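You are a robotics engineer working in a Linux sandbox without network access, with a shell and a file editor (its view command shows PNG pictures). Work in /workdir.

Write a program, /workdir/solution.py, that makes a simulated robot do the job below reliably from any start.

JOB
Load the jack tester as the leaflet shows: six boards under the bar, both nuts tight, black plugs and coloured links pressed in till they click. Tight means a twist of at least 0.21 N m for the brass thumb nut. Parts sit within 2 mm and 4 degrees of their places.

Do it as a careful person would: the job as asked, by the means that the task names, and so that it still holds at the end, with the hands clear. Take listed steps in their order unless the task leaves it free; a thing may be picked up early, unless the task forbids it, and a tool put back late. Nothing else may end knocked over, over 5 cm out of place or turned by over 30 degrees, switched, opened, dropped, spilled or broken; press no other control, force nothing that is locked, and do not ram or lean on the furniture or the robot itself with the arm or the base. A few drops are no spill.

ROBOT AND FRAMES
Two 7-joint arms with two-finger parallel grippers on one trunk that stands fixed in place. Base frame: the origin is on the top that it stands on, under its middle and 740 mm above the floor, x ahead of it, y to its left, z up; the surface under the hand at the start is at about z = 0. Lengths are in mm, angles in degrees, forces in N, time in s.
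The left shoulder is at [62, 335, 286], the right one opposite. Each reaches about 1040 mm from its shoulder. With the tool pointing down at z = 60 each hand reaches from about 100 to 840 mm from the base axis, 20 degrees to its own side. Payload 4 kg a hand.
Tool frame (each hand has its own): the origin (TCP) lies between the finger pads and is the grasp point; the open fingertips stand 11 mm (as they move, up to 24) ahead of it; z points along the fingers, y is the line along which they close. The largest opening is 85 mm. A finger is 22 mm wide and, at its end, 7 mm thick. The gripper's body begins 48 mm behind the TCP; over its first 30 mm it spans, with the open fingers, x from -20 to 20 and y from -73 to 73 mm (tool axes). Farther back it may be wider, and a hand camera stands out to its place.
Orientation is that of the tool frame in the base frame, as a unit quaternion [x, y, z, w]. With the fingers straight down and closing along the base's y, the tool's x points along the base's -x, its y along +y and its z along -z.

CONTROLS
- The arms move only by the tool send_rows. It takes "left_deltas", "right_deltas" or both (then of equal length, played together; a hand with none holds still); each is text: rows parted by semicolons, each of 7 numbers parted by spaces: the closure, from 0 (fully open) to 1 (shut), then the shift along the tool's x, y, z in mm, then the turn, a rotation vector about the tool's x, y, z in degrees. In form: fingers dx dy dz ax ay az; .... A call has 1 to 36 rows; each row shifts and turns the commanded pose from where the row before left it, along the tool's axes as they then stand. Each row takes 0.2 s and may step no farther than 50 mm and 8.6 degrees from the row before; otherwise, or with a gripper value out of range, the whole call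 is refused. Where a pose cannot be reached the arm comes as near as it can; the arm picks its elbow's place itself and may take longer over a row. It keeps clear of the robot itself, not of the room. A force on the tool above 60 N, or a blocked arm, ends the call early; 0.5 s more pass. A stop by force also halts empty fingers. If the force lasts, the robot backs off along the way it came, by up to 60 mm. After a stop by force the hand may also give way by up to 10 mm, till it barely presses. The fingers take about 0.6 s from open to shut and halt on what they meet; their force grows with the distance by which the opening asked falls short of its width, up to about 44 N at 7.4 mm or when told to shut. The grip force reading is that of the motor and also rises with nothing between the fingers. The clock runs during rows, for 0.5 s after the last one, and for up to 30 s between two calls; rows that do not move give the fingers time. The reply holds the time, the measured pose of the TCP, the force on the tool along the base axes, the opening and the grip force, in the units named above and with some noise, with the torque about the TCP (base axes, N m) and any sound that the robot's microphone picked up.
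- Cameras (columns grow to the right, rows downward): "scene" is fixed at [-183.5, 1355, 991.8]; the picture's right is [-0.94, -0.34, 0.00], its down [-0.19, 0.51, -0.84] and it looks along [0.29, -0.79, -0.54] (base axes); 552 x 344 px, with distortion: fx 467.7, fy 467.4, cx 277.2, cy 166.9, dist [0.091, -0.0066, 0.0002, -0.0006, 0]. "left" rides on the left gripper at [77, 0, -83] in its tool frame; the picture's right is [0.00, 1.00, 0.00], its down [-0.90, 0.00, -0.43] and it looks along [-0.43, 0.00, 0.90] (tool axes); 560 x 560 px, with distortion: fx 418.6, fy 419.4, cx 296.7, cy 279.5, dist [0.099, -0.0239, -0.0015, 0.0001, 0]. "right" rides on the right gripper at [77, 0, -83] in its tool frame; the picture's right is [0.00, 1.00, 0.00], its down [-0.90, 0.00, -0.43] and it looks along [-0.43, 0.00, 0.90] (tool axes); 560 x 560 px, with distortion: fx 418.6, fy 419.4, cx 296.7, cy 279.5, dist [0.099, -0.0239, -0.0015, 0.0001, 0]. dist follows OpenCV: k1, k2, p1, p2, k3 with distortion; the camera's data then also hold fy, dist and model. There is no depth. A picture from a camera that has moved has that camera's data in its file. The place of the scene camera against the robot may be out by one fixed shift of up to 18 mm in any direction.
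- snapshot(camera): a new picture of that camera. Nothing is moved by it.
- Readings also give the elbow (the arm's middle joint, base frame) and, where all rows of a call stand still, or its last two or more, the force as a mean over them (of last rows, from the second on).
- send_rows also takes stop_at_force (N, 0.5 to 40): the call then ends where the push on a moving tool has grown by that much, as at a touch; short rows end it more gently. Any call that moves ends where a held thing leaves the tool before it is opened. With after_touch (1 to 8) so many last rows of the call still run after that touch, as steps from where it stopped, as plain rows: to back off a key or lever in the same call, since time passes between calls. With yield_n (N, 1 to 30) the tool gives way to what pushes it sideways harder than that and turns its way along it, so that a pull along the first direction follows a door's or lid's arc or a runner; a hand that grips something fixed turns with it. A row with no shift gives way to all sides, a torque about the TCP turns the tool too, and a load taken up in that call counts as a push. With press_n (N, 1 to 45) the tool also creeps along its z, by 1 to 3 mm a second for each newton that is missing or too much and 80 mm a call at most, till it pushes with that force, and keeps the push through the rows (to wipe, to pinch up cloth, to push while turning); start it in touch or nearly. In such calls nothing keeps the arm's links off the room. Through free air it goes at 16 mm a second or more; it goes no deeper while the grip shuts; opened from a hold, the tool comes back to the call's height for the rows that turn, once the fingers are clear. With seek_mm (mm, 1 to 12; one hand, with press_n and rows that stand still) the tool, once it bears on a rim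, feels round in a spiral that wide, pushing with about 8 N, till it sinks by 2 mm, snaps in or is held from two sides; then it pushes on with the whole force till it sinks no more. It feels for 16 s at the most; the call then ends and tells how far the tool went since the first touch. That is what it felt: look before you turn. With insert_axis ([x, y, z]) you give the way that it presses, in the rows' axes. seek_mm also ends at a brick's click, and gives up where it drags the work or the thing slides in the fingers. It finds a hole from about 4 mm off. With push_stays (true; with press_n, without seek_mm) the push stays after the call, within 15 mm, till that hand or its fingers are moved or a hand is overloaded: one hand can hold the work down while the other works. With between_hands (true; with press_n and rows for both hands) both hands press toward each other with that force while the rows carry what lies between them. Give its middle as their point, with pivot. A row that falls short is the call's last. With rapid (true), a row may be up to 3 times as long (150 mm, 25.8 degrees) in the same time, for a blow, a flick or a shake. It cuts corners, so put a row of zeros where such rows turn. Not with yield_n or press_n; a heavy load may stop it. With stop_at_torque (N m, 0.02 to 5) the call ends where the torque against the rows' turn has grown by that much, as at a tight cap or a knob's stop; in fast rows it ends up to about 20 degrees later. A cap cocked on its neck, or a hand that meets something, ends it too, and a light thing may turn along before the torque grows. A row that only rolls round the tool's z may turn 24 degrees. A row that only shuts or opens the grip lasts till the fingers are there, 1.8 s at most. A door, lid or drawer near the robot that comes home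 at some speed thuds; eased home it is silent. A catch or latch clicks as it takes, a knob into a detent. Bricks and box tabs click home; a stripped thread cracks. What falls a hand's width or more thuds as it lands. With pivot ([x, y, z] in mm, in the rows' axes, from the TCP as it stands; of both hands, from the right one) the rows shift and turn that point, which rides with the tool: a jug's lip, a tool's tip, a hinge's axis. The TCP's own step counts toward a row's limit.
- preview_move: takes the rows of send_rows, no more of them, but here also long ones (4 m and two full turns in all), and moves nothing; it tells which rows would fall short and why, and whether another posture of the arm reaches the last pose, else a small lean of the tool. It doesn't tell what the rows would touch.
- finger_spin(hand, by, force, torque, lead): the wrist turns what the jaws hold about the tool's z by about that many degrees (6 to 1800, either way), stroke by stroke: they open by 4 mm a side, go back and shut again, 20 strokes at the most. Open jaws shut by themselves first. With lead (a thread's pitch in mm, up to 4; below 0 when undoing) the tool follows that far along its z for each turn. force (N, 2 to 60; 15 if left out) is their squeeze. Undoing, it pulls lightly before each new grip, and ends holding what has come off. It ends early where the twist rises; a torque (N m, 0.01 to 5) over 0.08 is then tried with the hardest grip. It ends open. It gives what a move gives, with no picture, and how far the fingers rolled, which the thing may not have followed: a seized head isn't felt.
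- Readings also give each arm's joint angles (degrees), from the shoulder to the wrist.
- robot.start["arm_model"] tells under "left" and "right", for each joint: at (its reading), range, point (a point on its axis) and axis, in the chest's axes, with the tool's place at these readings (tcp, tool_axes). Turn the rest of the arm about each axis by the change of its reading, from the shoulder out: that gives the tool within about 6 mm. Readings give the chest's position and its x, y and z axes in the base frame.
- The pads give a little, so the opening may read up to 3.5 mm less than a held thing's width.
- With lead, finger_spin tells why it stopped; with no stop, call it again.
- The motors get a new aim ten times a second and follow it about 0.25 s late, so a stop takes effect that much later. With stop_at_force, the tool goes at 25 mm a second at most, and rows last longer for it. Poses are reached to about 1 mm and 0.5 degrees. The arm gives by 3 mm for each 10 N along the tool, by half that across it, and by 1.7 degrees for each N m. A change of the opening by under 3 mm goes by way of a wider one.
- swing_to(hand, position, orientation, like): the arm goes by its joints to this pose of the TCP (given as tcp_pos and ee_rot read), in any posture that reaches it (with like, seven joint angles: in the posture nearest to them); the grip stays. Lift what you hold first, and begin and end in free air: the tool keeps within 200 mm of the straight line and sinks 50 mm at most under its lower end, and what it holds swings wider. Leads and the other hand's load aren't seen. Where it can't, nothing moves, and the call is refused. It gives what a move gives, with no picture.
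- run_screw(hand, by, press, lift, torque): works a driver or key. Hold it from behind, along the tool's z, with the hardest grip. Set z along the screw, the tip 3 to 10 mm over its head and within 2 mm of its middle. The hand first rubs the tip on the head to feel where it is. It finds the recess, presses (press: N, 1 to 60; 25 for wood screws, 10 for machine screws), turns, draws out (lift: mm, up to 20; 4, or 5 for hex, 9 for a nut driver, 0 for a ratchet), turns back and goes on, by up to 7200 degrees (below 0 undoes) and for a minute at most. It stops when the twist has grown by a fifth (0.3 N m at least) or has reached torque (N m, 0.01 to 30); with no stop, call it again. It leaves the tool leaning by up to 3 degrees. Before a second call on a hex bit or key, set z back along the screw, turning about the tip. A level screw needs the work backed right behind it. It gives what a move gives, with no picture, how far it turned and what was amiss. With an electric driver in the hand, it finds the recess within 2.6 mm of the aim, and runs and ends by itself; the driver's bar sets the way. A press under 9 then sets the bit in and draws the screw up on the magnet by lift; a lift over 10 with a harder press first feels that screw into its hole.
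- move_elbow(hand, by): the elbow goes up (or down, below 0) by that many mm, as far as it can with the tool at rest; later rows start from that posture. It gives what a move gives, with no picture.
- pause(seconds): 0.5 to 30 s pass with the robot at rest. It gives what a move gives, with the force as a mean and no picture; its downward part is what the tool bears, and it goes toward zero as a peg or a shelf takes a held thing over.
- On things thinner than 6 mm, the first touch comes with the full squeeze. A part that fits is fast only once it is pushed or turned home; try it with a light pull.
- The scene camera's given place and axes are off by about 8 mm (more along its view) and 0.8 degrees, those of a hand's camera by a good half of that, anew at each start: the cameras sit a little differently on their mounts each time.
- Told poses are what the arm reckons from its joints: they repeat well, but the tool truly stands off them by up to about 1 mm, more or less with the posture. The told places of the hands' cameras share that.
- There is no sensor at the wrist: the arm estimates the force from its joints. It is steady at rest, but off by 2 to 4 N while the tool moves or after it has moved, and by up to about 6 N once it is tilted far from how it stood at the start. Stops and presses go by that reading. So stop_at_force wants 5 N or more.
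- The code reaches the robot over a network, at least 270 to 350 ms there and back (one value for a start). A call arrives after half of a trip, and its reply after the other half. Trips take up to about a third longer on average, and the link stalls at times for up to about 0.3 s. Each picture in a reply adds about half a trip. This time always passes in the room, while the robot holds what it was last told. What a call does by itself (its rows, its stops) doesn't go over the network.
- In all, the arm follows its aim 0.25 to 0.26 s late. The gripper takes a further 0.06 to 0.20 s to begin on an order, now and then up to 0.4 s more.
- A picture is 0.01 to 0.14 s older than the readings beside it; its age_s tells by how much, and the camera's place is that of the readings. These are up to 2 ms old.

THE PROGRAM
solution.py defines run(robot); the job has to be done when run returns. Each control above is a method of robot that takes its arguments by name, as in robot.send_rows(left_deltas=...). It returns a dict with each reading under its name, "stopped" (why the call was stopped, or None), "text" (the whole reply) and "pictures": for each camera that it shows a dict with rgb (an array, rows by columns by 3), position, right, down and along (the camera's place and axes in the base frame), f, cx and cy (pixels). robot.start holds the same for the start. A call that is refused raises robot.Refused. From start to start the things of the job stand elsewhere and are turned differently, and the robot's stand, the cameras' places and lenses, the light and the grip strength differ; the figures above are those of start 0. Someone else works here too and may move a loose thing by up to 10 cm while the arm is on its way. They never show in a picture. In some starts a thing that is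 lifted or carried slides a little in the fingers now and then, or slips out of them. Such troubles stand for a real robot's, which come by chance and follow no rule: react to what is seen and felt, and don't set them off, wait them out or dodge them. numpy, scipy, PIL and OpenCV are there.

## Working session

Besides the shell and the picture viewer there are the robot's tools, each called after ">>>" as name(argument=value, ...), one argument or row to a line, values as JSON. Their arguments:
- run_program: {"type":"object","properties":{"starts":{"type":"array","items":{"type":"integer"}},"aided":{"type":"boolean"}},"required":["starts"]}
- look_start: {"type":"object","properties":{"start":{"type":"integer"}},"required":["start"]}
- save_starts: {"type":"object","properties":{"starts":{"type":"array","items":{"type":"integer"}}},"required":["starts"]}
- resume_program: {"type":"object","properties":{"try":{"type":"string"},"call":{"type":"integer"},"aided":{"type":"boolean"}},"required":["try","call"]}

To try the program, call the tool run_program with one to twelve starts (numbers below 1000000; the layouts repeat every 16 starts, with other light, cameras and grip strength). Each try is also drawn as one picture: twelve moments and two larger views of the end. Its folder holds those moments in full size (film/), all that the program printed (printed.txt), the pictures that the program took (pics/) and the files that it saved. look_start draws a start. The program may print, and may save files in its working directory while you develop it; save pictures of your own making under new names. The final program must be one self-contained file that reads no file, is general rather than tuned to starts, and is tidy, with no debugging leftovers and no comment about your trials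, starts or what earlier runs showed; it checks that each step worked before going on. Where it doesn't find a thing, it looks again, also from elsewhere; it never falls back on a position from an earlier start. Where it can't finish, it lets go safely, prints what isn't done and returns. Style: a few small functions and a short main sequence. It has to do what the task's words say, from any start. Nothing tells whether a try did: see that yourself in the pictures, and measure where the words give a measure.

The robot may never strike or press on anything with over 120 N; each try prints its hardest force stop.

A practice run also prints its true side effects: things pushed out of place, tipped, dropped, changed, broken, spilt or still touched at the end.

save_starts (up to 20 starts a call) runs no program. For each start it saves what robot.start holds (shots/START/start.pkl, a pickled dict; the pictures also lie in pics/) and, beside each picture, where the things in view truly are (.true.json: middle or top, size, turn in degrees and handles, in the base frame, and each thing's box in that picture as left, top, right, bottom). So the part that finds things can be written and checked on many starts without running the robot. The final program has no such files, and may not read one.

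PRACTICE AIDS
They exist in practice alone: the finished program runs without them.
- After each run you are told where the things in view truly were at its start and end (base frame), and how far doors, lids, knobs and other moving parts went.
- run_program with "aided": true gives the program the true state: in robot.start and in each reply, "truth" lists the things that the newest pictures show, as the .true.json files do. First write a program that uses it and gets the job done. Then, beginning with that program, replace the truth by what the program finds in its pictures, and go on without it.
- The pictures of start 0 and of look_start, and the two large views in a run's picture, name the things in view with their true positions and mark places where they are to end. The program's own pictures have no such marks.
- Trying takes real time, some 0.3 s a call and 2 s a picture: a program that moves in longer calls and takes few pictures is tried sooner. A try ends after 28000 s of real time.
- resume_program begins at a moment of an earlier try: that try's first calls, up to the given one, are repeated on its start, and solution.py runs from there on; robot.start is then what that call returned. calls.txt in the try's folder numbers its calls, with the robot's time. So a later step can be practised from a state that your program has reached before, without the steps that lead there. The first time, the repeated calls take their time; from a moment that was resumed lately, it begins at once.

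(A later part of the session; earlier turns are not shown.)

```bash
cd /workdir; ls; ls dev dev/src; wc -l dev/src/*
```

```text
dev
pics
runs
shots
solution.py
start0
view
dev:
__pycache__
ba0.py
base.py
both.sh
build.sh
cal.pkl
cal2.pkl
core.py
data.py
ed.py
harness.py
hooks.py
kin.py
limit
meas.py
mo.py
mont.py
nt.sh
pr.sh
src
t_cal.py
t_cal2.py
t_close.py
t_cmd.py
t_col.py
t_dim.py
t_fing.py
t_hard.py
t_ih.py
t_leaf.py
t_low.py
t_mast.py
t_ml.py
t_plan.py
t_r2.py
t_room.py
t_route.py
t_show.py
t_spot.py
tr.sh
x_e.py
x_exp.py
x_log.py
x_phys.py
x_survey.py

dev/src:
10_geometry.py
20_models.py
30_arm.py
40_view.py
45_fit.py
50_parts.py
60_cell.py
65_look.py
70_plan.py
80_handle.py
90_job.py
  192 dev/src/10_geometry.py
   84 dev/src/20_models.py
  269 dev/src/30_arm.py
   94 dev/src/40_view.py
  118 dev/src/45_fit.py
  274 dev/src/50_parts.py
  138 dev/src/60_cell.py
  118 dev/src/65_look.py
  237 dev/src/70_plan.py
  138 dev/src/80_handle.py
   67 dev/src/90_job.py
 1729 total
```

```bash
cd /workdir/dev; cat src/10_* src/20_*
```

```text
"""Load the jack tester: six boards, the clamp bar, two thumb nuts, six test plugs, three links.

The hand cameras are calibrated on the tester. Parts are found by fitting their shapes to the
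pictures, and every grip is planned against a model of the bench. Lengths are in mm, angles in
degrees, forces in N. A frame is a 4 x 4 matrix; most helpers also take stacks of frames.
"""
from contextlib import suppress
from dataclasses import dataclass, field, replace
from functools import cached_property, lru_cache
from itertools import combinations, product

import cv2
import numpy as np
from numpy.linalg import inv, norm
from scipy.sparse.csgraph import dijkstra
from scipy.spatial import ConvexHull
from scipy.spatial.transform import Rotation

X, Y, Z = np.eye(3)


class Setback(Exception):
    """A step did not work out."""


class NoWay(Setback):
    """An arm cannot get to where it should go."""


# ---------------------------------------------------------------- geometry

def frame(at=(0, 0, 0), turn=(0, 0, 0)):
    """The frame at a place, turned by a rotation vector."""
    at, turn = np.broadcast_arrays(np.asarray(at, float), np.asarray(turn, float))
    T = np.tile(np.eye(4), at.shape[:-1] + (1, 1))
    axes = Rotation.from_rotvec(np.radians(turn).reshape(-1, 3)).as_matrix()
    T[..., :3, :3], T[..., :3, 3] = axes.reshape(at.shape + (3,)), at
    return T


def turned(axis, angle):
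    return frame(turn=np.multiply.outer(angle, axis))


ROLLS, HALF_TURN = turned(Z, np.arange(0, 360, 15)), turned(Z, np.array([0, 180]))


def moved(T, shift=(0, 0, 0), turn=(0, 0, 0)):
    """T shifted, and turned about its own origin, along the outer axes."""
    return frame(T[..., :3, 3] + shift, turn) @ frame(-T[..., :3, 3]) @ T


def offset(A, B):
    """The shift and the turn that take A to B, as moved() wants them."""
    turn = Rotation.from_matrix(B[:3, :3] @ A[:3, :3].T).as_rotvec(degrees=True)
    return B[:3, 3] - A[:3, 3], turn


def combined(*stacks):
    """Every product of one frame from each stack."""
    result = np.eye(4)[None]
    for stack in stacks:
        result = (result[:, None] @ np.reshape(stack, (-1, 4, 4))).reshape(-1, 4, 4)
    return result


def carry(T, points):
    """Points given in the frame T, in outer coordinates."""
    return points @ np.swapaxes(T[..., :3, :3], -1, -2) + T[..., None, :3, 3]


def unit(vector):
    return vector / np.maximum(norm(vector, axis=-1, keepdims=True), 1e-9)


def angle_between(a, b):
    return np.degrees(np.arccos(np.clip(np.sum(unit(a) * unit(b), -1), -1, 1)))


class Solid:
    """A convex body of one colour."""

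    def __init__(self, points, colour=None, planes=None):
        self.points, self.colour = np.asarray(points, float), colour
        if planes is None:
            planes = np.unique(ConvexHull(self.points).equations.round(5), axis=0)
        self.planes = planes
        self.low, self.high = self.points.min(0), self.points.max(0)

    def at(self, T):
        return Solid(carry(T, self.points), self.colour, self.planes @ inv(T))

    def distance(self, points):
        return (points @ self.planes[:, :3].T + self.planes[:, 3]).max(-1)


def placed(solids, T):
    return [solid.at(T) for solid in solids]


def prism(corners, z, colour=None):
    return Solid([(x, y, height) for x, y in corners for height in z], colour)


def box(x, y, z, colour=None):
    return prism(product(x, y), z, colour)


def circle(x, y, radius, corners=20):
    angles = np.arange(corners) * 2 * np.pi / corners
    return np.c_[x + radius * np.cos(angles), y + radius * np.sin(angles)]


def rounded_box(x, y, radius, z, colour=None):
    middles = product((x[0] + radius, x[1] - radius), (y[0] + radius, y[1] - radius))
    return prism(np.vstack([circle(*middle, radius, 12) for middle in middles]), z, colour)


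def lathed(x, y, profile, colour=None):
    """An upright round body from (radius, height) pairs."""
    corners = 20 if max(profile)[0] > 3 else 12
    return Solid([(*p, z) for radius, z in profile for p in circle(x, y, radius, corners)], colour)


def post(x, y, radius, z, colour=None):
    return lathed(x, y, [(radius, height) for height in z], colour)


def capsule(a, b, radius):
    ball = 1.08 * radius * unit(np.array([p for p in product((-1, 0, 1), repeat=3) if any(p)]))
    return Solid(np.vstack([ball + a, ball + b]))


def lattice(x, y, z, step):
    """Points that cover the faces of a box."""
    ticks = [np.linspace(a, b, int(np.ceil(abs(b - a) / step)) + 1) for a, b in (x, y, z)]
    points = np.array(list(product(*ticks)))
    return points[((points == points[0]) | (points == points[-1])).any(1)]


def clearance(points, solids, radii=0.0, enough=20.0):
    """For each set of points (or balls) the gap to the nearest solid, at most `enough`."""
    flat = points.reshape(-1, 3)
    radii = np.broadcast_to(radii, points.shape[:-1]).ravel()
    gaps = np.full(len(flat), float(enough))
    if len(flat):
        reach = radii + enough
        low, high = (flat - reach[:, None]).T.copy(), (flat + reach[:, None]).T.copy()
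        least, most = low.min(1), high.max(1)
        for solid in solids:
            if (solid.low > most).any() or (solid.high < least).any():
                continue
            near = np.flatnonzero((low[2] < solid.high[2]) & (low[1] < solid.high[1]) & (high[1] > solid.low[1]))
            near = near[(low[0, near] < solid.high[0]) & (high[0, near] > solid.low[0])]
            gaps[near] = np.minimum(gaps[near], solid.distance(flat[near]) - radii[near])
    return gaps.reshape(points.shape[:-1]).min(-1)


def first_hits(eye, points, solids):
    """Where each ray from the eye enters each solid: 1 is at its point, inf is a miss."""
    planes = np.vstack([solid.planes for solid in solids]).astype(np.float32)
    starts = np.cumsum([0] + [len(solid.planes) for solid in solids[:-1]])
    rate = planes[:, :3] @ (points - eye).T.astype(np.float32)
    rate[rate == 0] = 1e-9
    cut = -(planes[:, :3] @ eye + planes[:, 3]).astype(np.float32)[:, None] / rate
    ends = list(starts[1:]) + [len(planes)]
    entering, leaving = np.where(rate < 0, cut, 0), np.where(rate > 0, cut, np.inf)
    enter = np.array([entering[a:b].max(0) for a, b in zip(starts, ends)])
    leave = np.array([leaving[a:b].min(0) for a, b in zip(starts, ends)])
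    return np.where(enter < leave, enter, np.inf).T


def hidden(eye, points, solids):
    """Which points lie behind a solid, seen from the eye."""
    if not len(points):
        return np.zeros(0, bool)
    middle, spread = (points.min(0) + points.max(0)) / 2, np.ptp(points, axis=0) / 2
    cuts = (np.array([(solid.low - spread, solid.high + spread) for solid in solids]) - eye) / (middle - eye + 1e-9)
    crossed = np.maximum(cuts.min(1).max(1), 0) < np.minimum(cuts.max(1).min(1), 1)
    near = [solid for solid, on_the_way in zip(solids, crossed) if on_the_way]
    return first_hits(eye, points, near or solids[:1]).min(1) < 1 - 3 / norm(points - eye, axis=1)


def directions(count):
    """Unit vectors spread evenly over the sphere."""
    z, angle = 1 - (2 * np.arange(count) + 1) / count, np.arange(count) * np.pi * (3 - 5 ** 0.5)
    return np.c_[np.sqrt(1 - z * z) * np.cos(angle), np.sqrt(1 - z * z) * np.sin(angle), z]


def upright(up):
    """The least turn that takes a vector to the vertical."""
    return frame(turn=unit(np.cross(up, Z) + 1e-7 * X) * angle_between(up, Z)[..., None])
# ---------------------------------------------------------------- shapes of the parts and the station
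# The tester's frame lies on the bench under its middle, with x toward the link sockets.

DECK, DECK_TINT = 36.0, (0.95, 1, 1.03)
JACK_X, JACK_YS, STUD_YS = -18.0, (100, 60, 20, -20, -60, -100), (142, -142)
SOCKET_X, SOCKET_YS = 45.0, {"blue": -90, "yellow": 0, "red": 90}
STUD_TOP, THREAD_PITCH = 64.0, 1.25


def board_shape():
    corners = [(-6, -22), (15, -22), (15, 22), (-15, 22), (-15, -13)]
    return [prism(corners, (0.1, 1.5)), prism(corners, (1.5, 1.6), "white"), prism(corners, (0, 0.1), "white"),
            post(0, 8, 9, (1.6, 10), "black"),
            box((-13.3, -8), (3, 13), (1.6, 6.5), "black"),
            box((8, 13.3), (5, 11), (1.6, 5.5), "black"),
            lathed(0, 8, [(5.5, 10), (5.5, 18), (4.5, 18.8)], "pin")]


def bar_shape():
    holes = [(x, 6.3) for x in JACK_YS] + [(x, 4.6) for x in STUD_YS]
    return [rounded_box((-156, 156), (-13, 13), 3, (-3.8, 3.8))] + [
        solid for side in (1, -1) for solid in
        [rounded_box((-156, 156), (-13, 13), 3, (3.8 * side, 4 * side), "steel")]
        + [post(x, 0, radius, (4 * side, 4.05 * side), "hole") for x, radius in holes]]


def nut_shape():
    return [post(0, 0, 13.8, (-2.5, 7.5), "brass"), post(0, 0, 8, (-7.5, -2.5), "brass")] + [
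        post(0, 0, 4.15, (7.5 * side, 7.55 * side), "hole") for side in (1, -1)]


def plug_shape():
    return [lathed(0, 0, [(6.4, -3), (6.4, 19.6), (4.8, 21.3)], "black"),
            post(0, 0, 6.5, (-8, -3), "pin"),
            lathed(0, 0, [(0.7, -21.5), (1.75, -19.5), (1.75, -8)], "brass")]


def link_shape(colour):
    return [rounded_box((-16.5, 16.5), (-6.5, 6.5), 4, (-4.5, 19.3), colour)] + [
        lathed(x, 0, [(1, -19.5), (1.7, -18), (1.7, -4.5)], "pin") for x in (-9.5, 9.5)]


def nest_shape():
    """The orange frame with its pockets, and the sockets: what the tester is located by."""
    z = (DECK + 0.3, DECK + 2.3)
    ribs = [(-126.3, -115.4), (115.4, 126.3)] + [(y + 15.4, y + 24.6) for y in JACK_YS[1:]]
    solids = [box(x, (-126.3, 126.3), z, "orange") for x in ((-57.3, -48.4), (-3.6, 5.3))]
    solids += [box((-50, 0), y, z, "orange") for y in ribs]
    solids += [prism([(-50, y + 4.6), (-50, y + 17), (-37.6, y + 17)], z, "orange") for y in JACK_YS]
    return solids + [post(SOCKET_X, y + side, 7.5, (DECK + 1.6, DECK + 2), colour)
                     for colour, y in SOCKET_YS.items() for side in (-9.5, 9.5)]


def fixture_shapes():
    """The tester and the holders that are screwed down round it."""
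    solids = [box((-75, 75), (-160, 160), (0, DECK)),
              box((-94, 104), (195, 320), (0, 6)),
              box((-94, 104), (-323, -198), (0, 17)),
              box((117, 163), (-147, 147), (0, 5)),
              box((-84, 84), (-546, -367), (0, 12))]
    solids += [box((123, 157), (y - 5, y + 5), (5, 17)) for y in (-121, 121)]
    solids += [post(77, y, 3.5, (17, 26)) for y in (-234, -286)]
    for y in STUD_YS:
        solids += [post(JACK_X, y, 9, (DECK, DECK + 10)), post(JACK_X, y, 4, (DECK + 10, STUD_TOP))]
    return solids


def easel(x, y):
    """The room taken by a leaflet that leans back from a foot line at x."""
    return Solid([(x + back, side, z) for side in y for back, z in ((-4, 0), (131, 274), (200, 274), (200, 0))])


def neighbour_shapes():
    """The walls, and the other kits on both sides, all to be left alone."""
    solids = [post(x, y, 8, (12, top)) for x, top in ((55, 22), (0, 22), (-55, 38)) for y in (-392, -434, -476, -518)]
    return solids + [box((-4, 14), (-392, -366), (12, 24)), post(0, -518, 10, (12, 36)),
                     box((112, 178), (-664, -496), (0, 36)), box((-74, 26), (-782, -576), (0, 24)),
                     box((-90, 180), (-1050, -690), (0, 60)),
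                     box((-200, 440), (630, 1500), (0, 170)), easel(150, (630, 1500)),
                     box((435, 600), (-1500, 1500), (0, 1500)), box((-900, 600), (-1500, -1290), (0, 1500))]


BENCH = box((-900, 1500), (-2000, 2000), (-50, 0))
MAST = [post(0, 0, 48, (0, 62)), box((-110, 64), (-28, 34), (55, 92)), capsule((0, 0, 90), (-150, 0, 760), 28)]
```

```bash
cd /workdir/dev; cat src/30_* src/40_*
```

```text
# ---------------------------------------------------------------- the arms

OPEN = 85.0
CAMERA = frame((77, 0, -83), (0, -25.45, 0)) @ turned(Z, 90)
SWIVELS = np.repeat([0, -25, 25, -50, 50, -80, 80], 2)
FLIPS = np.tile([1, -1], len(SWIVELS) // 2)


def tip_reach(gap):
    """How far the fingertips stand ahead of the TCP at an opening."""
    return np.sqrt(57.15 ** 2 - (gap / 2 - 6) ** 2) - 32.9


def closure(gap):
    return float(np.interp(gap, (0, 8.4, 17.2, 30, 42, 64.4, 85), (1, 0.9, 0.8, 0.65, 0.5, 0.25, 0)))


def finger_boxes(gap):
    """Pad, backing and knuckle of each finger as (x, y, z) ranges in the tool frame."""
    half, tip = gap / 2, tip_reach(gap)
    one = [((-11, 11), (half, half + 7), (tip - 38, tip)),
           ((-8, 8), (half + 7, half + 13.5), (tip - 38, tip - 4)),
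           ((-19, 19), (half, half + 13), (tip - 52, tip - 38)),
           ((-14, 14), (half + 13, half + 31), (tip - 54, tip - 42))]
    return [(x, (side * y[0], side * y[1]), z) for side in (1, -1) for x, y, z in one]


def pad_shape():
    """The rubber pads of the open fingers."""
    corners = [(x * side, z) for side in (1, -1) for x, z in ((11, -26.8), (11, 9.6), (9.6, 11))]
    return [Solid([(x, side * y, z) for x, z in corners for y in (42.6, 44)], "black") for side in (1, -1)]


@lru_cache(maxsize=None)
def finger_solids(gap):
    half, tip = gap / 2, tip_reach(gap)
    linkage = [(half, tip - 45), (half + 32, tip - 45), (68, -70), (66, -92), (6, -92)]
    return [box(*ranges) for ranges in finger_boxes(gap)] + [
        Solid([(x, side * y, z) for x in (-20, 20) for y, z in linkage]) for side in (1, -1)]


@lru_cache(maxsize=None)
def hand_balls(gap):
    """Middles and radii of balls that cover the gripper and its camera."""
    fingers = np.vstack([lattice(*ranges, step) for ranges, step in zip(finger_boxes(gap), 2 * (4.5, 6.5, 13, 13))])
    groups = [(fingers, 0),
              (lattice((-9, 9), (-56 - gap / 10, 56 + gap / 10), (-80, -59), 19), 13),
              (lattice((72, 91), (-7, 7), (-106, -91), 20), 13),
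              (lattice((-48, -38), (-14, 14), (-110, -91), 20), 13),
              (lattice((50, 72), (-36, 36), (-156, -154), 24), 20),
              (np.outer((-118, -145, -175), Z), 43)]
    return (np.vstack([points for points, _ in groups]),
            np.concatenate([np.full(len(points), float(radius)) for points, radius in groups]))


def hand_clearance(tools, gap, solids, enough=20.0):
    points, radii = hand_balls(round(gap))
    return clearance(carry(tools, points), solids, radii, enough)


def plane_turn(angle, i, j):
    """Rotation matrices that turn axis i toward axis j by angles in radians."""
    R = np.tile(np.eye(3), np.shape(angle) + (1, 1))
    R[..., i, i] = R[..., j, j] = np.cos(angle)
    R[..., j, i] = np.sin(angle)
    R[..., i, j] = -R[..., j, i]
    return R


def roll_and_bend(roll, bend):
    return plane_turn(roll, 0, 1) @ plane_turn(bend, 2, 0)


class Chain:
    """Kinematics of one arm, whose joints roll and bend in turn."""
    RADII = np.array([52, 52, 52, 55, 48, 46, 46, 48, 45, 44])

    def __init__(self, model, chest):
        points = np.array(model["point"] + [model["tcp"]]) + chest
        axes, tool = unit(np.array(model["axis"])), np.array(model["tool_axes"]).T
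        for n, reading in enumerate(model["at"]):
            back = turned(axes[n], -reading)[:3, :3]
            points[n + 1:] = (points[n + 1:] - points[n]) @ back.T + points[n]
            axes[n + 1:], tool = axes[n + 1:] @ back.T, back @ tool
        self.signs, self.limits, self.tool_axes = np.sign(axes.sum(1)), np.array(model["range"]), tool.round()
        self.shoulder = np.r_[points[0, :2], points[1, 2]]
        self.upper = np.array([0, points[2, 1] - points[0, 1], points[3, 2] - points[1, 2]])
        self.fore = np.array([0, points[5, 1] - points[2, 1], points[5, 2] - points[3, 2]])
        self.hand = points[7, 2] - points[5, 2]

    def forward(self, joints):
        """The tool frame, the elbow and the wrist."""
        t = np.moveaxis(np.radians(joints * self.signs), -1, 0)
        upper = roll_and_bend(t[0], t[1])
        fore = upper @ roll_and_bend(t[2], t[3])
        elbow = self.shoulder + upper @ self.upper
        wrist = elbow + fore @ self.fore
        tool = np.tile(np.eye(4), t.shape[1:] + (1, 1))
        tool[..., :3, :3] = fore @ roll_and_bend(t[4], t[5]) @ plane_turn(t[6], 0, 1) @ self.tool_axes
        tool[..., :3, 3] = wrist + tool[..., :3, 2] * self.hand
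        return tool, elbow, wrist

    def inverse(self, tool, swivel=SWIVELS, flip=FLIPS):
        """Joint angles for each swivel of the upper arm and flip of the wrist; NaN out of reach."""
        tool = tool[..., None, :, :]
        w = tool[..., :3, 3] - tool[..., :3, 2] * self.hand - self.shoulder
        (_, ay, az), (_, by, bz) = self.upper, self.fore
        t3 = np.radians(swivel) * self.signs[2]
        cos3, sin3 = np.cos(t3), np.sin(t3)
        rest = (np.sum(w * w, -1) - self.upper @ self.upper - self.fore @ self.fore) / 2 - ay * by * cos3
        with np.errstate(invalid="ignore"):
            t4 = np.arctan2(ay * sin3, az) + np.arccos(rest / (bz * np.hypot(az, ay * sin3)))
            vx, vy = bz * np.sin(t4) * cos3 - by * sin3, ay + by * cos3 + bz * np.sin(t4) * sin3
            out = np.sqrt(w[..., 0] ** 2 + w[..., 1] ** 2 - vy ** 2)
        t2 = np.arctan2(out, w[..., 2]) - np.arctan2(vx, az + bz * np.cos(t4))
        t1 = np.arctan2(w[..., 1], w[..., 0]) - np.arctan2(vy, out)
        t3 = np.broadcast_to(t3, t4.shape)
        M = np.swapaxes(roll_and_bend(t1, t2) @ roll_and_bend(t3, t4), -1, -2) @ tool[..., :3, :3] @ self.tool_axes.T
        t5 = np.arctan2(flip * M[..., 1, 2], flip * M[..., 0, 2])
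        t6 = flip * np.arccos(np.clip(M[..., 2, 2], -1, 1))
        t7 = np.arctan2(flip * M[..., 2, 1], -flip * M[..., 2, 0])
        return (np.degrees(np.stack([t1, t2, t3, t4, t5, t6, t7], -1)) * self.signs + 180) % 360 - 180

    def like(self, joints, tool):
        """Joint angles for another tool frame in the same kind of posture."""
        flip = 1 if joints[5] * self.signs[5] >= 0 else -1
        return self.inverse(tool, joints[2:3], np.array([flip]))[..., 0, :]

    def strain(self, joints):
        """A cost for awkward postures, infinite beyond the joints' ranges."""
        room = np.nan_to_num(np.minimum(joints - self.limits[:, 0], self.limits[:, 1] - joints), nan=-1)
        cost = np.maximum(0, 1 - room / (15, 15, 15, 6, 20, 12, 20)).sum(-1) * 2 + np.abs(joints[..., 2]) / 60
        cost += np.clip(1 - joints[..., 5] * self.signs[5] / 15, 0, 1) + np.maximum(0, 3 - joints[..., 3] / 12)
        return np.where(room.min(-1) > 1, cost, np.inf)

    def stroke_strain(self, start, end):
        """Postures at the start of a short straight stroke, and the cost of making it in each."""
        first, last = self.inverse(start), self.inverse(end)
        jump = np.nan_to_num(np.abs(first - last).max(-1))
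        cost = np.maximum(self.strain(first), self.strain(last)) + jump / 60
        return first, np.where(jump < 70, cost, np.inf)

    def balls(self, joints):
        """Middles of balls, with RADII, that cover the arm from mid upper arm to the gripper."""
        tool, elbow, wrist = self.forward(joints)
        middles = [self.shoulder + (elbow - self.shoulder) * k for k in (0.4, 0.6, 0.8, 1)]
        middles += [elbow + (wrist - elbow) * k for k in (0.25, 0.5, 0.75, 1)]
        return np.stack(middles + [wrist + tool[..., :3, 2] * k for k in (50, 100)], -2)


def rows_along(path, fingers):
    """Rows that lead from each frame of a path to the next."""
    steps = inv(path[:-1]) @ path[1:]
    turns = Rotation.from_matrix(steps[:, :3, :3]).as_rotvec(degrees=True)
    return np.c_[np.full(len(steps), fingers), steps[:, :3, 3], turns]


def straight(start, end, step):
    shift, turn = offset(start, end)
    count = int(max(norm(shift) / step, norm(turn) / 8.4)) + 1
    share = np.linspace(0, 1, count + 1)[:, None]
    return moved(start, share * shift, share * turn)


class Arm:
    """One arm with its gripper and camera."""

    def __init__(self, robot, side, readings):
        self.robot, self.side, self.readings = robot, side, readings
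        self.chain = Chain(robot.start["arm_model"][side], robot.start["chest position"])
        x, y, z = self.chain.shoulder
        self.column = [post(x, y, 48, (0, 170)), box((x - 58, x), (y - 25, y + 25), (0, 100)),
                       capsule((x, y, 220), (x, y, z), 66)]
        self.parked = np.array([np.sign(y) * 80, -3, 0, 112, 0, 71, 0]) * self.chain.signs
        self.mount, self.correction, self.gains = CAMERA, np.eye(4), np.float32((0.97, 1, 0.92))
        self.fingers = 0.0
        self.load, self.sounds = None, []

    def read(self, name):
        return np.array(self.readings[f"{self.side}_{name}"], float)

    @property
    def tool(self):
        return self.correction @ self.told

    @property
    def told(self):
        return frame(self.read("tcp_pos"), Rotation.from_quat(self.read("ee_rot")).as_rotvec(degrees=True))

    @property
    def joints(self):
        return self.read("joint angles")

    @property
    def gap(self):
        return float(np.clip(self.read("finger_gap"), 0, OPEN))

    def solids(self, joints):
        tool, elbow, wrist = self.chain.forward(joints)
        return [capsule(self.chain.shoulder, elbow, 58), capsule(elbow, wrist, 56),
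                capsule(wrist, tool[:3, 3] - 100 * tool[:3, 2], 48),
                box((-58, 102), (-48, 48), (-170, -80)).at(tool), box((-21, 21), (-75, 75), (-95, 25)).at(tool)]

    def silhouette(self):
        return self.solids(self.joints)[:-1] + placed(finger_solids(round(self.gap)), self.tool)

    def call(self, control, **arguments):
        try:
            reply = getattr(self.robot, control)(**arguments)
        except self.robot.Refused as refusal:
            raise NoWay(f"{control} was refused: {refusal}") from refusal
        self.readings.update(reply)
        self.sounds += [reply["heard"]] if reply.get("heard") else []
        if self.load:
            part, width = self.load.part, self.load.hold.width
            part.pose = self.tool @ self.load.in_hand
            if self.gap < min(width - 4, 9):
                self.load = None
                raise Setback(f"the {part.kind.name} slipped out of the fingers")
        return reply

    def play(self, rows, **options):
        for first in range(0, len(rows), 36):
            text = "; ".join(" ".join(f"{value:.4f}" for value in row) for row in rows[first:first + 36])
            reply = self.call("send_rows", **{f"{self.side}_deltas": text}, **options)
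            if reply["stopped"]:
                break
        return reply

    def still(self, count):
        return np.tile([self.fingers, 0, 0, 0, 0, 0, 0], (count, 1))

    def glide(self, *goals, step=30.0, settle=1, **options):
        """Go straight from frame to frame."""
        starts = (self.tool,) + goals[:-1]
        rows = [rows_along(straight(a, b, step), self.fingers) for a, b in zip(starts, goals)]
        return self.play(np.vstack(rows + [self.still(settle)]), **options)

    def shift(self, by, **options):
        return self.glide(moved(self.tool, by), **options)

    def line_up(self, goal):
        """Come as near to a frame close by as the play in the joints allows."""
        for gain in (1, 0.7, 0.6, 0.5, 0.5):
            shift, turn = offset(self.tool, goal)
            if norm(shift * (1, 1, 0.4)) < 0.35 and norm(turn) < 0.4:
                break
            self.glide(moved(self.tool, gain * shift, gain * turn), step=12, settle=2)

    def set_gap(self, gap):
        self.fingers = closure(gap)
        return self.play(self.still(1))

    def is_at(self, tool, within=6.0):
        shift, turn = offset(self.tool, tool)
        return norm(shift) < within and norm(turn) < 2.5

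    def swing(self, goal):
        """Go to a posture with all joints turning evenly."""
        change = np.abs(goal - self.joints)
        for joints in np.linspace(self.joints, goal, int(max(change[0] / 70, change[:6].max() / 110)) + 2)[1:]:
            tool = self.chain.forward(joints)[0]
            if change[:6].max() < 15 and change[6] < 60:
                reply = self.glide(tool, step=20)
            else:
                reply = self.call("swing_to", hand=self.side, position=tool[:3, 3].tolist(), like=joints.tolist(),
                                  orientation=Rotation.from_matrix(tool[:3, :3]).as_quat().tolist())
            if reply["stopped"] or not self.is_at(tool):
                raise Setback(f"the {self.side} arm did not arrive: {reply['stopped']}")
# ---------------------------------------------------------------- pictures

ANY = (-9, 9)
PALETTE = {  # the mix of red, green and blue that it stands out by; ranges of redness, blueness and brightness
    "white": ((1, 0, 0), (-0.12, 0.1), (-0.15, 0.1), (0.25, 9)),
    "paper": ((1, 0, 0), (-0.02, 0.15), (-0.25, -0.07), (-0.4, 9)),
    "steel": ((1, 0, 0), (-0.15, 0.1), (-0.15, 0.1), (-0.3, 9)),
    "pin": ((1, 0, 0), (-0.25, 0.3), (-0.9, 0.1), (-0.9, 9)),
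    "black": ((0, -0.5, -0.5), (-0.15, 0.2), (-0.2, 0.2), (-9, -0.35)),
    "hole": ((-1, 0, 0), ANY, ANY, (-9, 0)),
    "brass": ((1, 0, -1), (-0.1, 0.35), (-1.1, -0.2), ANY),
    "yellow": ((1, 0, -1), (-0.1, 0.25), (-9, -0.2), ANY),
    "orange": ((0, 0, -1), (0.15, 0.9), (-9, -0.15), ANY),
    "red": ((1, -1, 0), (0.4, 9), (-0.2, 0.15), ANY),
    "blue": ((0, -1.5, 1.5), ANY, (0.28, 9), ANY)}
COLOURS = list(PALETTE)
CHANNELS = np.array([entry[0] for entry in PALETTE.values()], np.float32)
RANGES = np.array([entry[1:] for entry in PALETTE.values()], np.float32)


def ramp(value, low, high):
    return np.clip((value - low) / (high - low), 0, 1)


class View:
    """A hand camera's picture, with where it was taken from."""

    def __init__(self, picture, tool, arm, gap, blockers):
        self.rgb, self.arm = cv2.GaussianBlur(picture["rgb"], (0, 0), 0.6), arm
        self.brightness = float(np.percentile(self.rgb[::4, ::4, 1], 55))
        self.matrix = np.array([[picture["f"], 0, picture["cx"]],
                                [0, picture.get("fy", picture["f"]), picture["cy"]], [0, 0, 1]])
        self.lens = np.array(picture.get("dist", np.zeros(5)), float)
        axes = np.array([picture["right"], picture["down"], picture["along"]]).T
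        self.told = frame(tool[:3, 3], Rotation.from_matrix(axes @ CAMERA[:3, :3].T).as_rotvec(degrees=True))
        self.blockers = blockers + placed(finger_solids(round(gap)), self.tool)

    @property
    def tool(self):
        return self.arm.correction @ self.told

    @property
    def camera(self):
        return self.tool @ self.arm.mount

    @property
    def eye(self):
        return self.camera[:3, 3]

    def project(self, points, pose=np.eye(4)):
        """The pixels of points that are given in the frame `pose`."""
        x, y, depth = np.moveaxis(carry((inv(self.camera) @ pose).astype(points.dtype), points), -1, 0)
        x, y = x / np.maximum(depth, 5), y / np.maximum(depth, 5)
        k1, k2, p1, p2, k3 = self.lens.tolist()
        (fx, _, cx), (_, fy, cy), _ = self.matrix.tolist()
        r2 = np.minimum(x * x + y * y, 1.3)
        swell = 1 + r2 * (k1 + r2 * (k2 + r2 * k3)) + 2 * (p1 * y + p2 * x)
        return np.stack([(x * swell + p2 * r2) * fx + cx, (y * swell + p1 * r2) * fy + cy], -1)

    def on_level(self, pixels, height):
        """The points at a height that these pixels show."""
        flat = cv2.undistortPoints(np.reshape(pixels, (-1, 1, 2)).astype(float), self.matrix, self.lens)[:, 0]
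        return self.slid(carry(self.camera, np.c_[flat, np.ones(len(flat))]), height)

    def slid(self, points, height):
        """Points moved along their lines of sight to a height."""
        eye = self.eye
        return eye + (points - eye) * ((height - eye[2]) / np.minimum(points[..., 2] - eye[2], -0.02))[..., None]

    def shows(self, points, cover=()):
        """Which points are in the picture and not behind anything."""
        pixels = self.project(points)
        framed = ((pixels >= 3) & (pixels < np.array(self.rgb.shape[1::-1]) - 3)).all(-1)
        return framed & ~hidden(self.eye, points, self.blockers + list(cover))

    def scale(self, point):
        """Pixels per mm at a point."""
        camera = self.camera
        return self.matrix[0, 0] / max((point - camera[:3, 3]) @ camera[:3, 2], 20)

    def sample(self, pixels):
        """The colours at these pixels, without the camera's cast."""
        flat = pixels.reshape(-1, pixels.shape[-2], 2).astype(np.float32)
        values = cv2.remap(self.rgb, flat, None, cv2.INTER_LINEAR, borderValue=(0, 255, 0))
        return values.reshape(pixels.shape[:-1] + (3,)) * self.arm.gains

    def likeness(self, samples, colours):
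        """How well samples fit colours of the palette, from 0 to 1."""
        red, green, blue = np.moveaxis(np.log(samples + 6), -1, 0)
        traits = red - green, blue - green, green - float(np.log(self.brightness + 6))
        off = np.float32(0)
        for n, (trait, soft) in enumerate(zip(traits, (0.15, 0.13, 0.45))):
            off = np.maximum(off, np.maximum(RANGES[:, n, 0][colours] - trait, trait - RANGES[:, n, 1][colours]) / soft)
        return 1 - np.minimum(off, 1)
```

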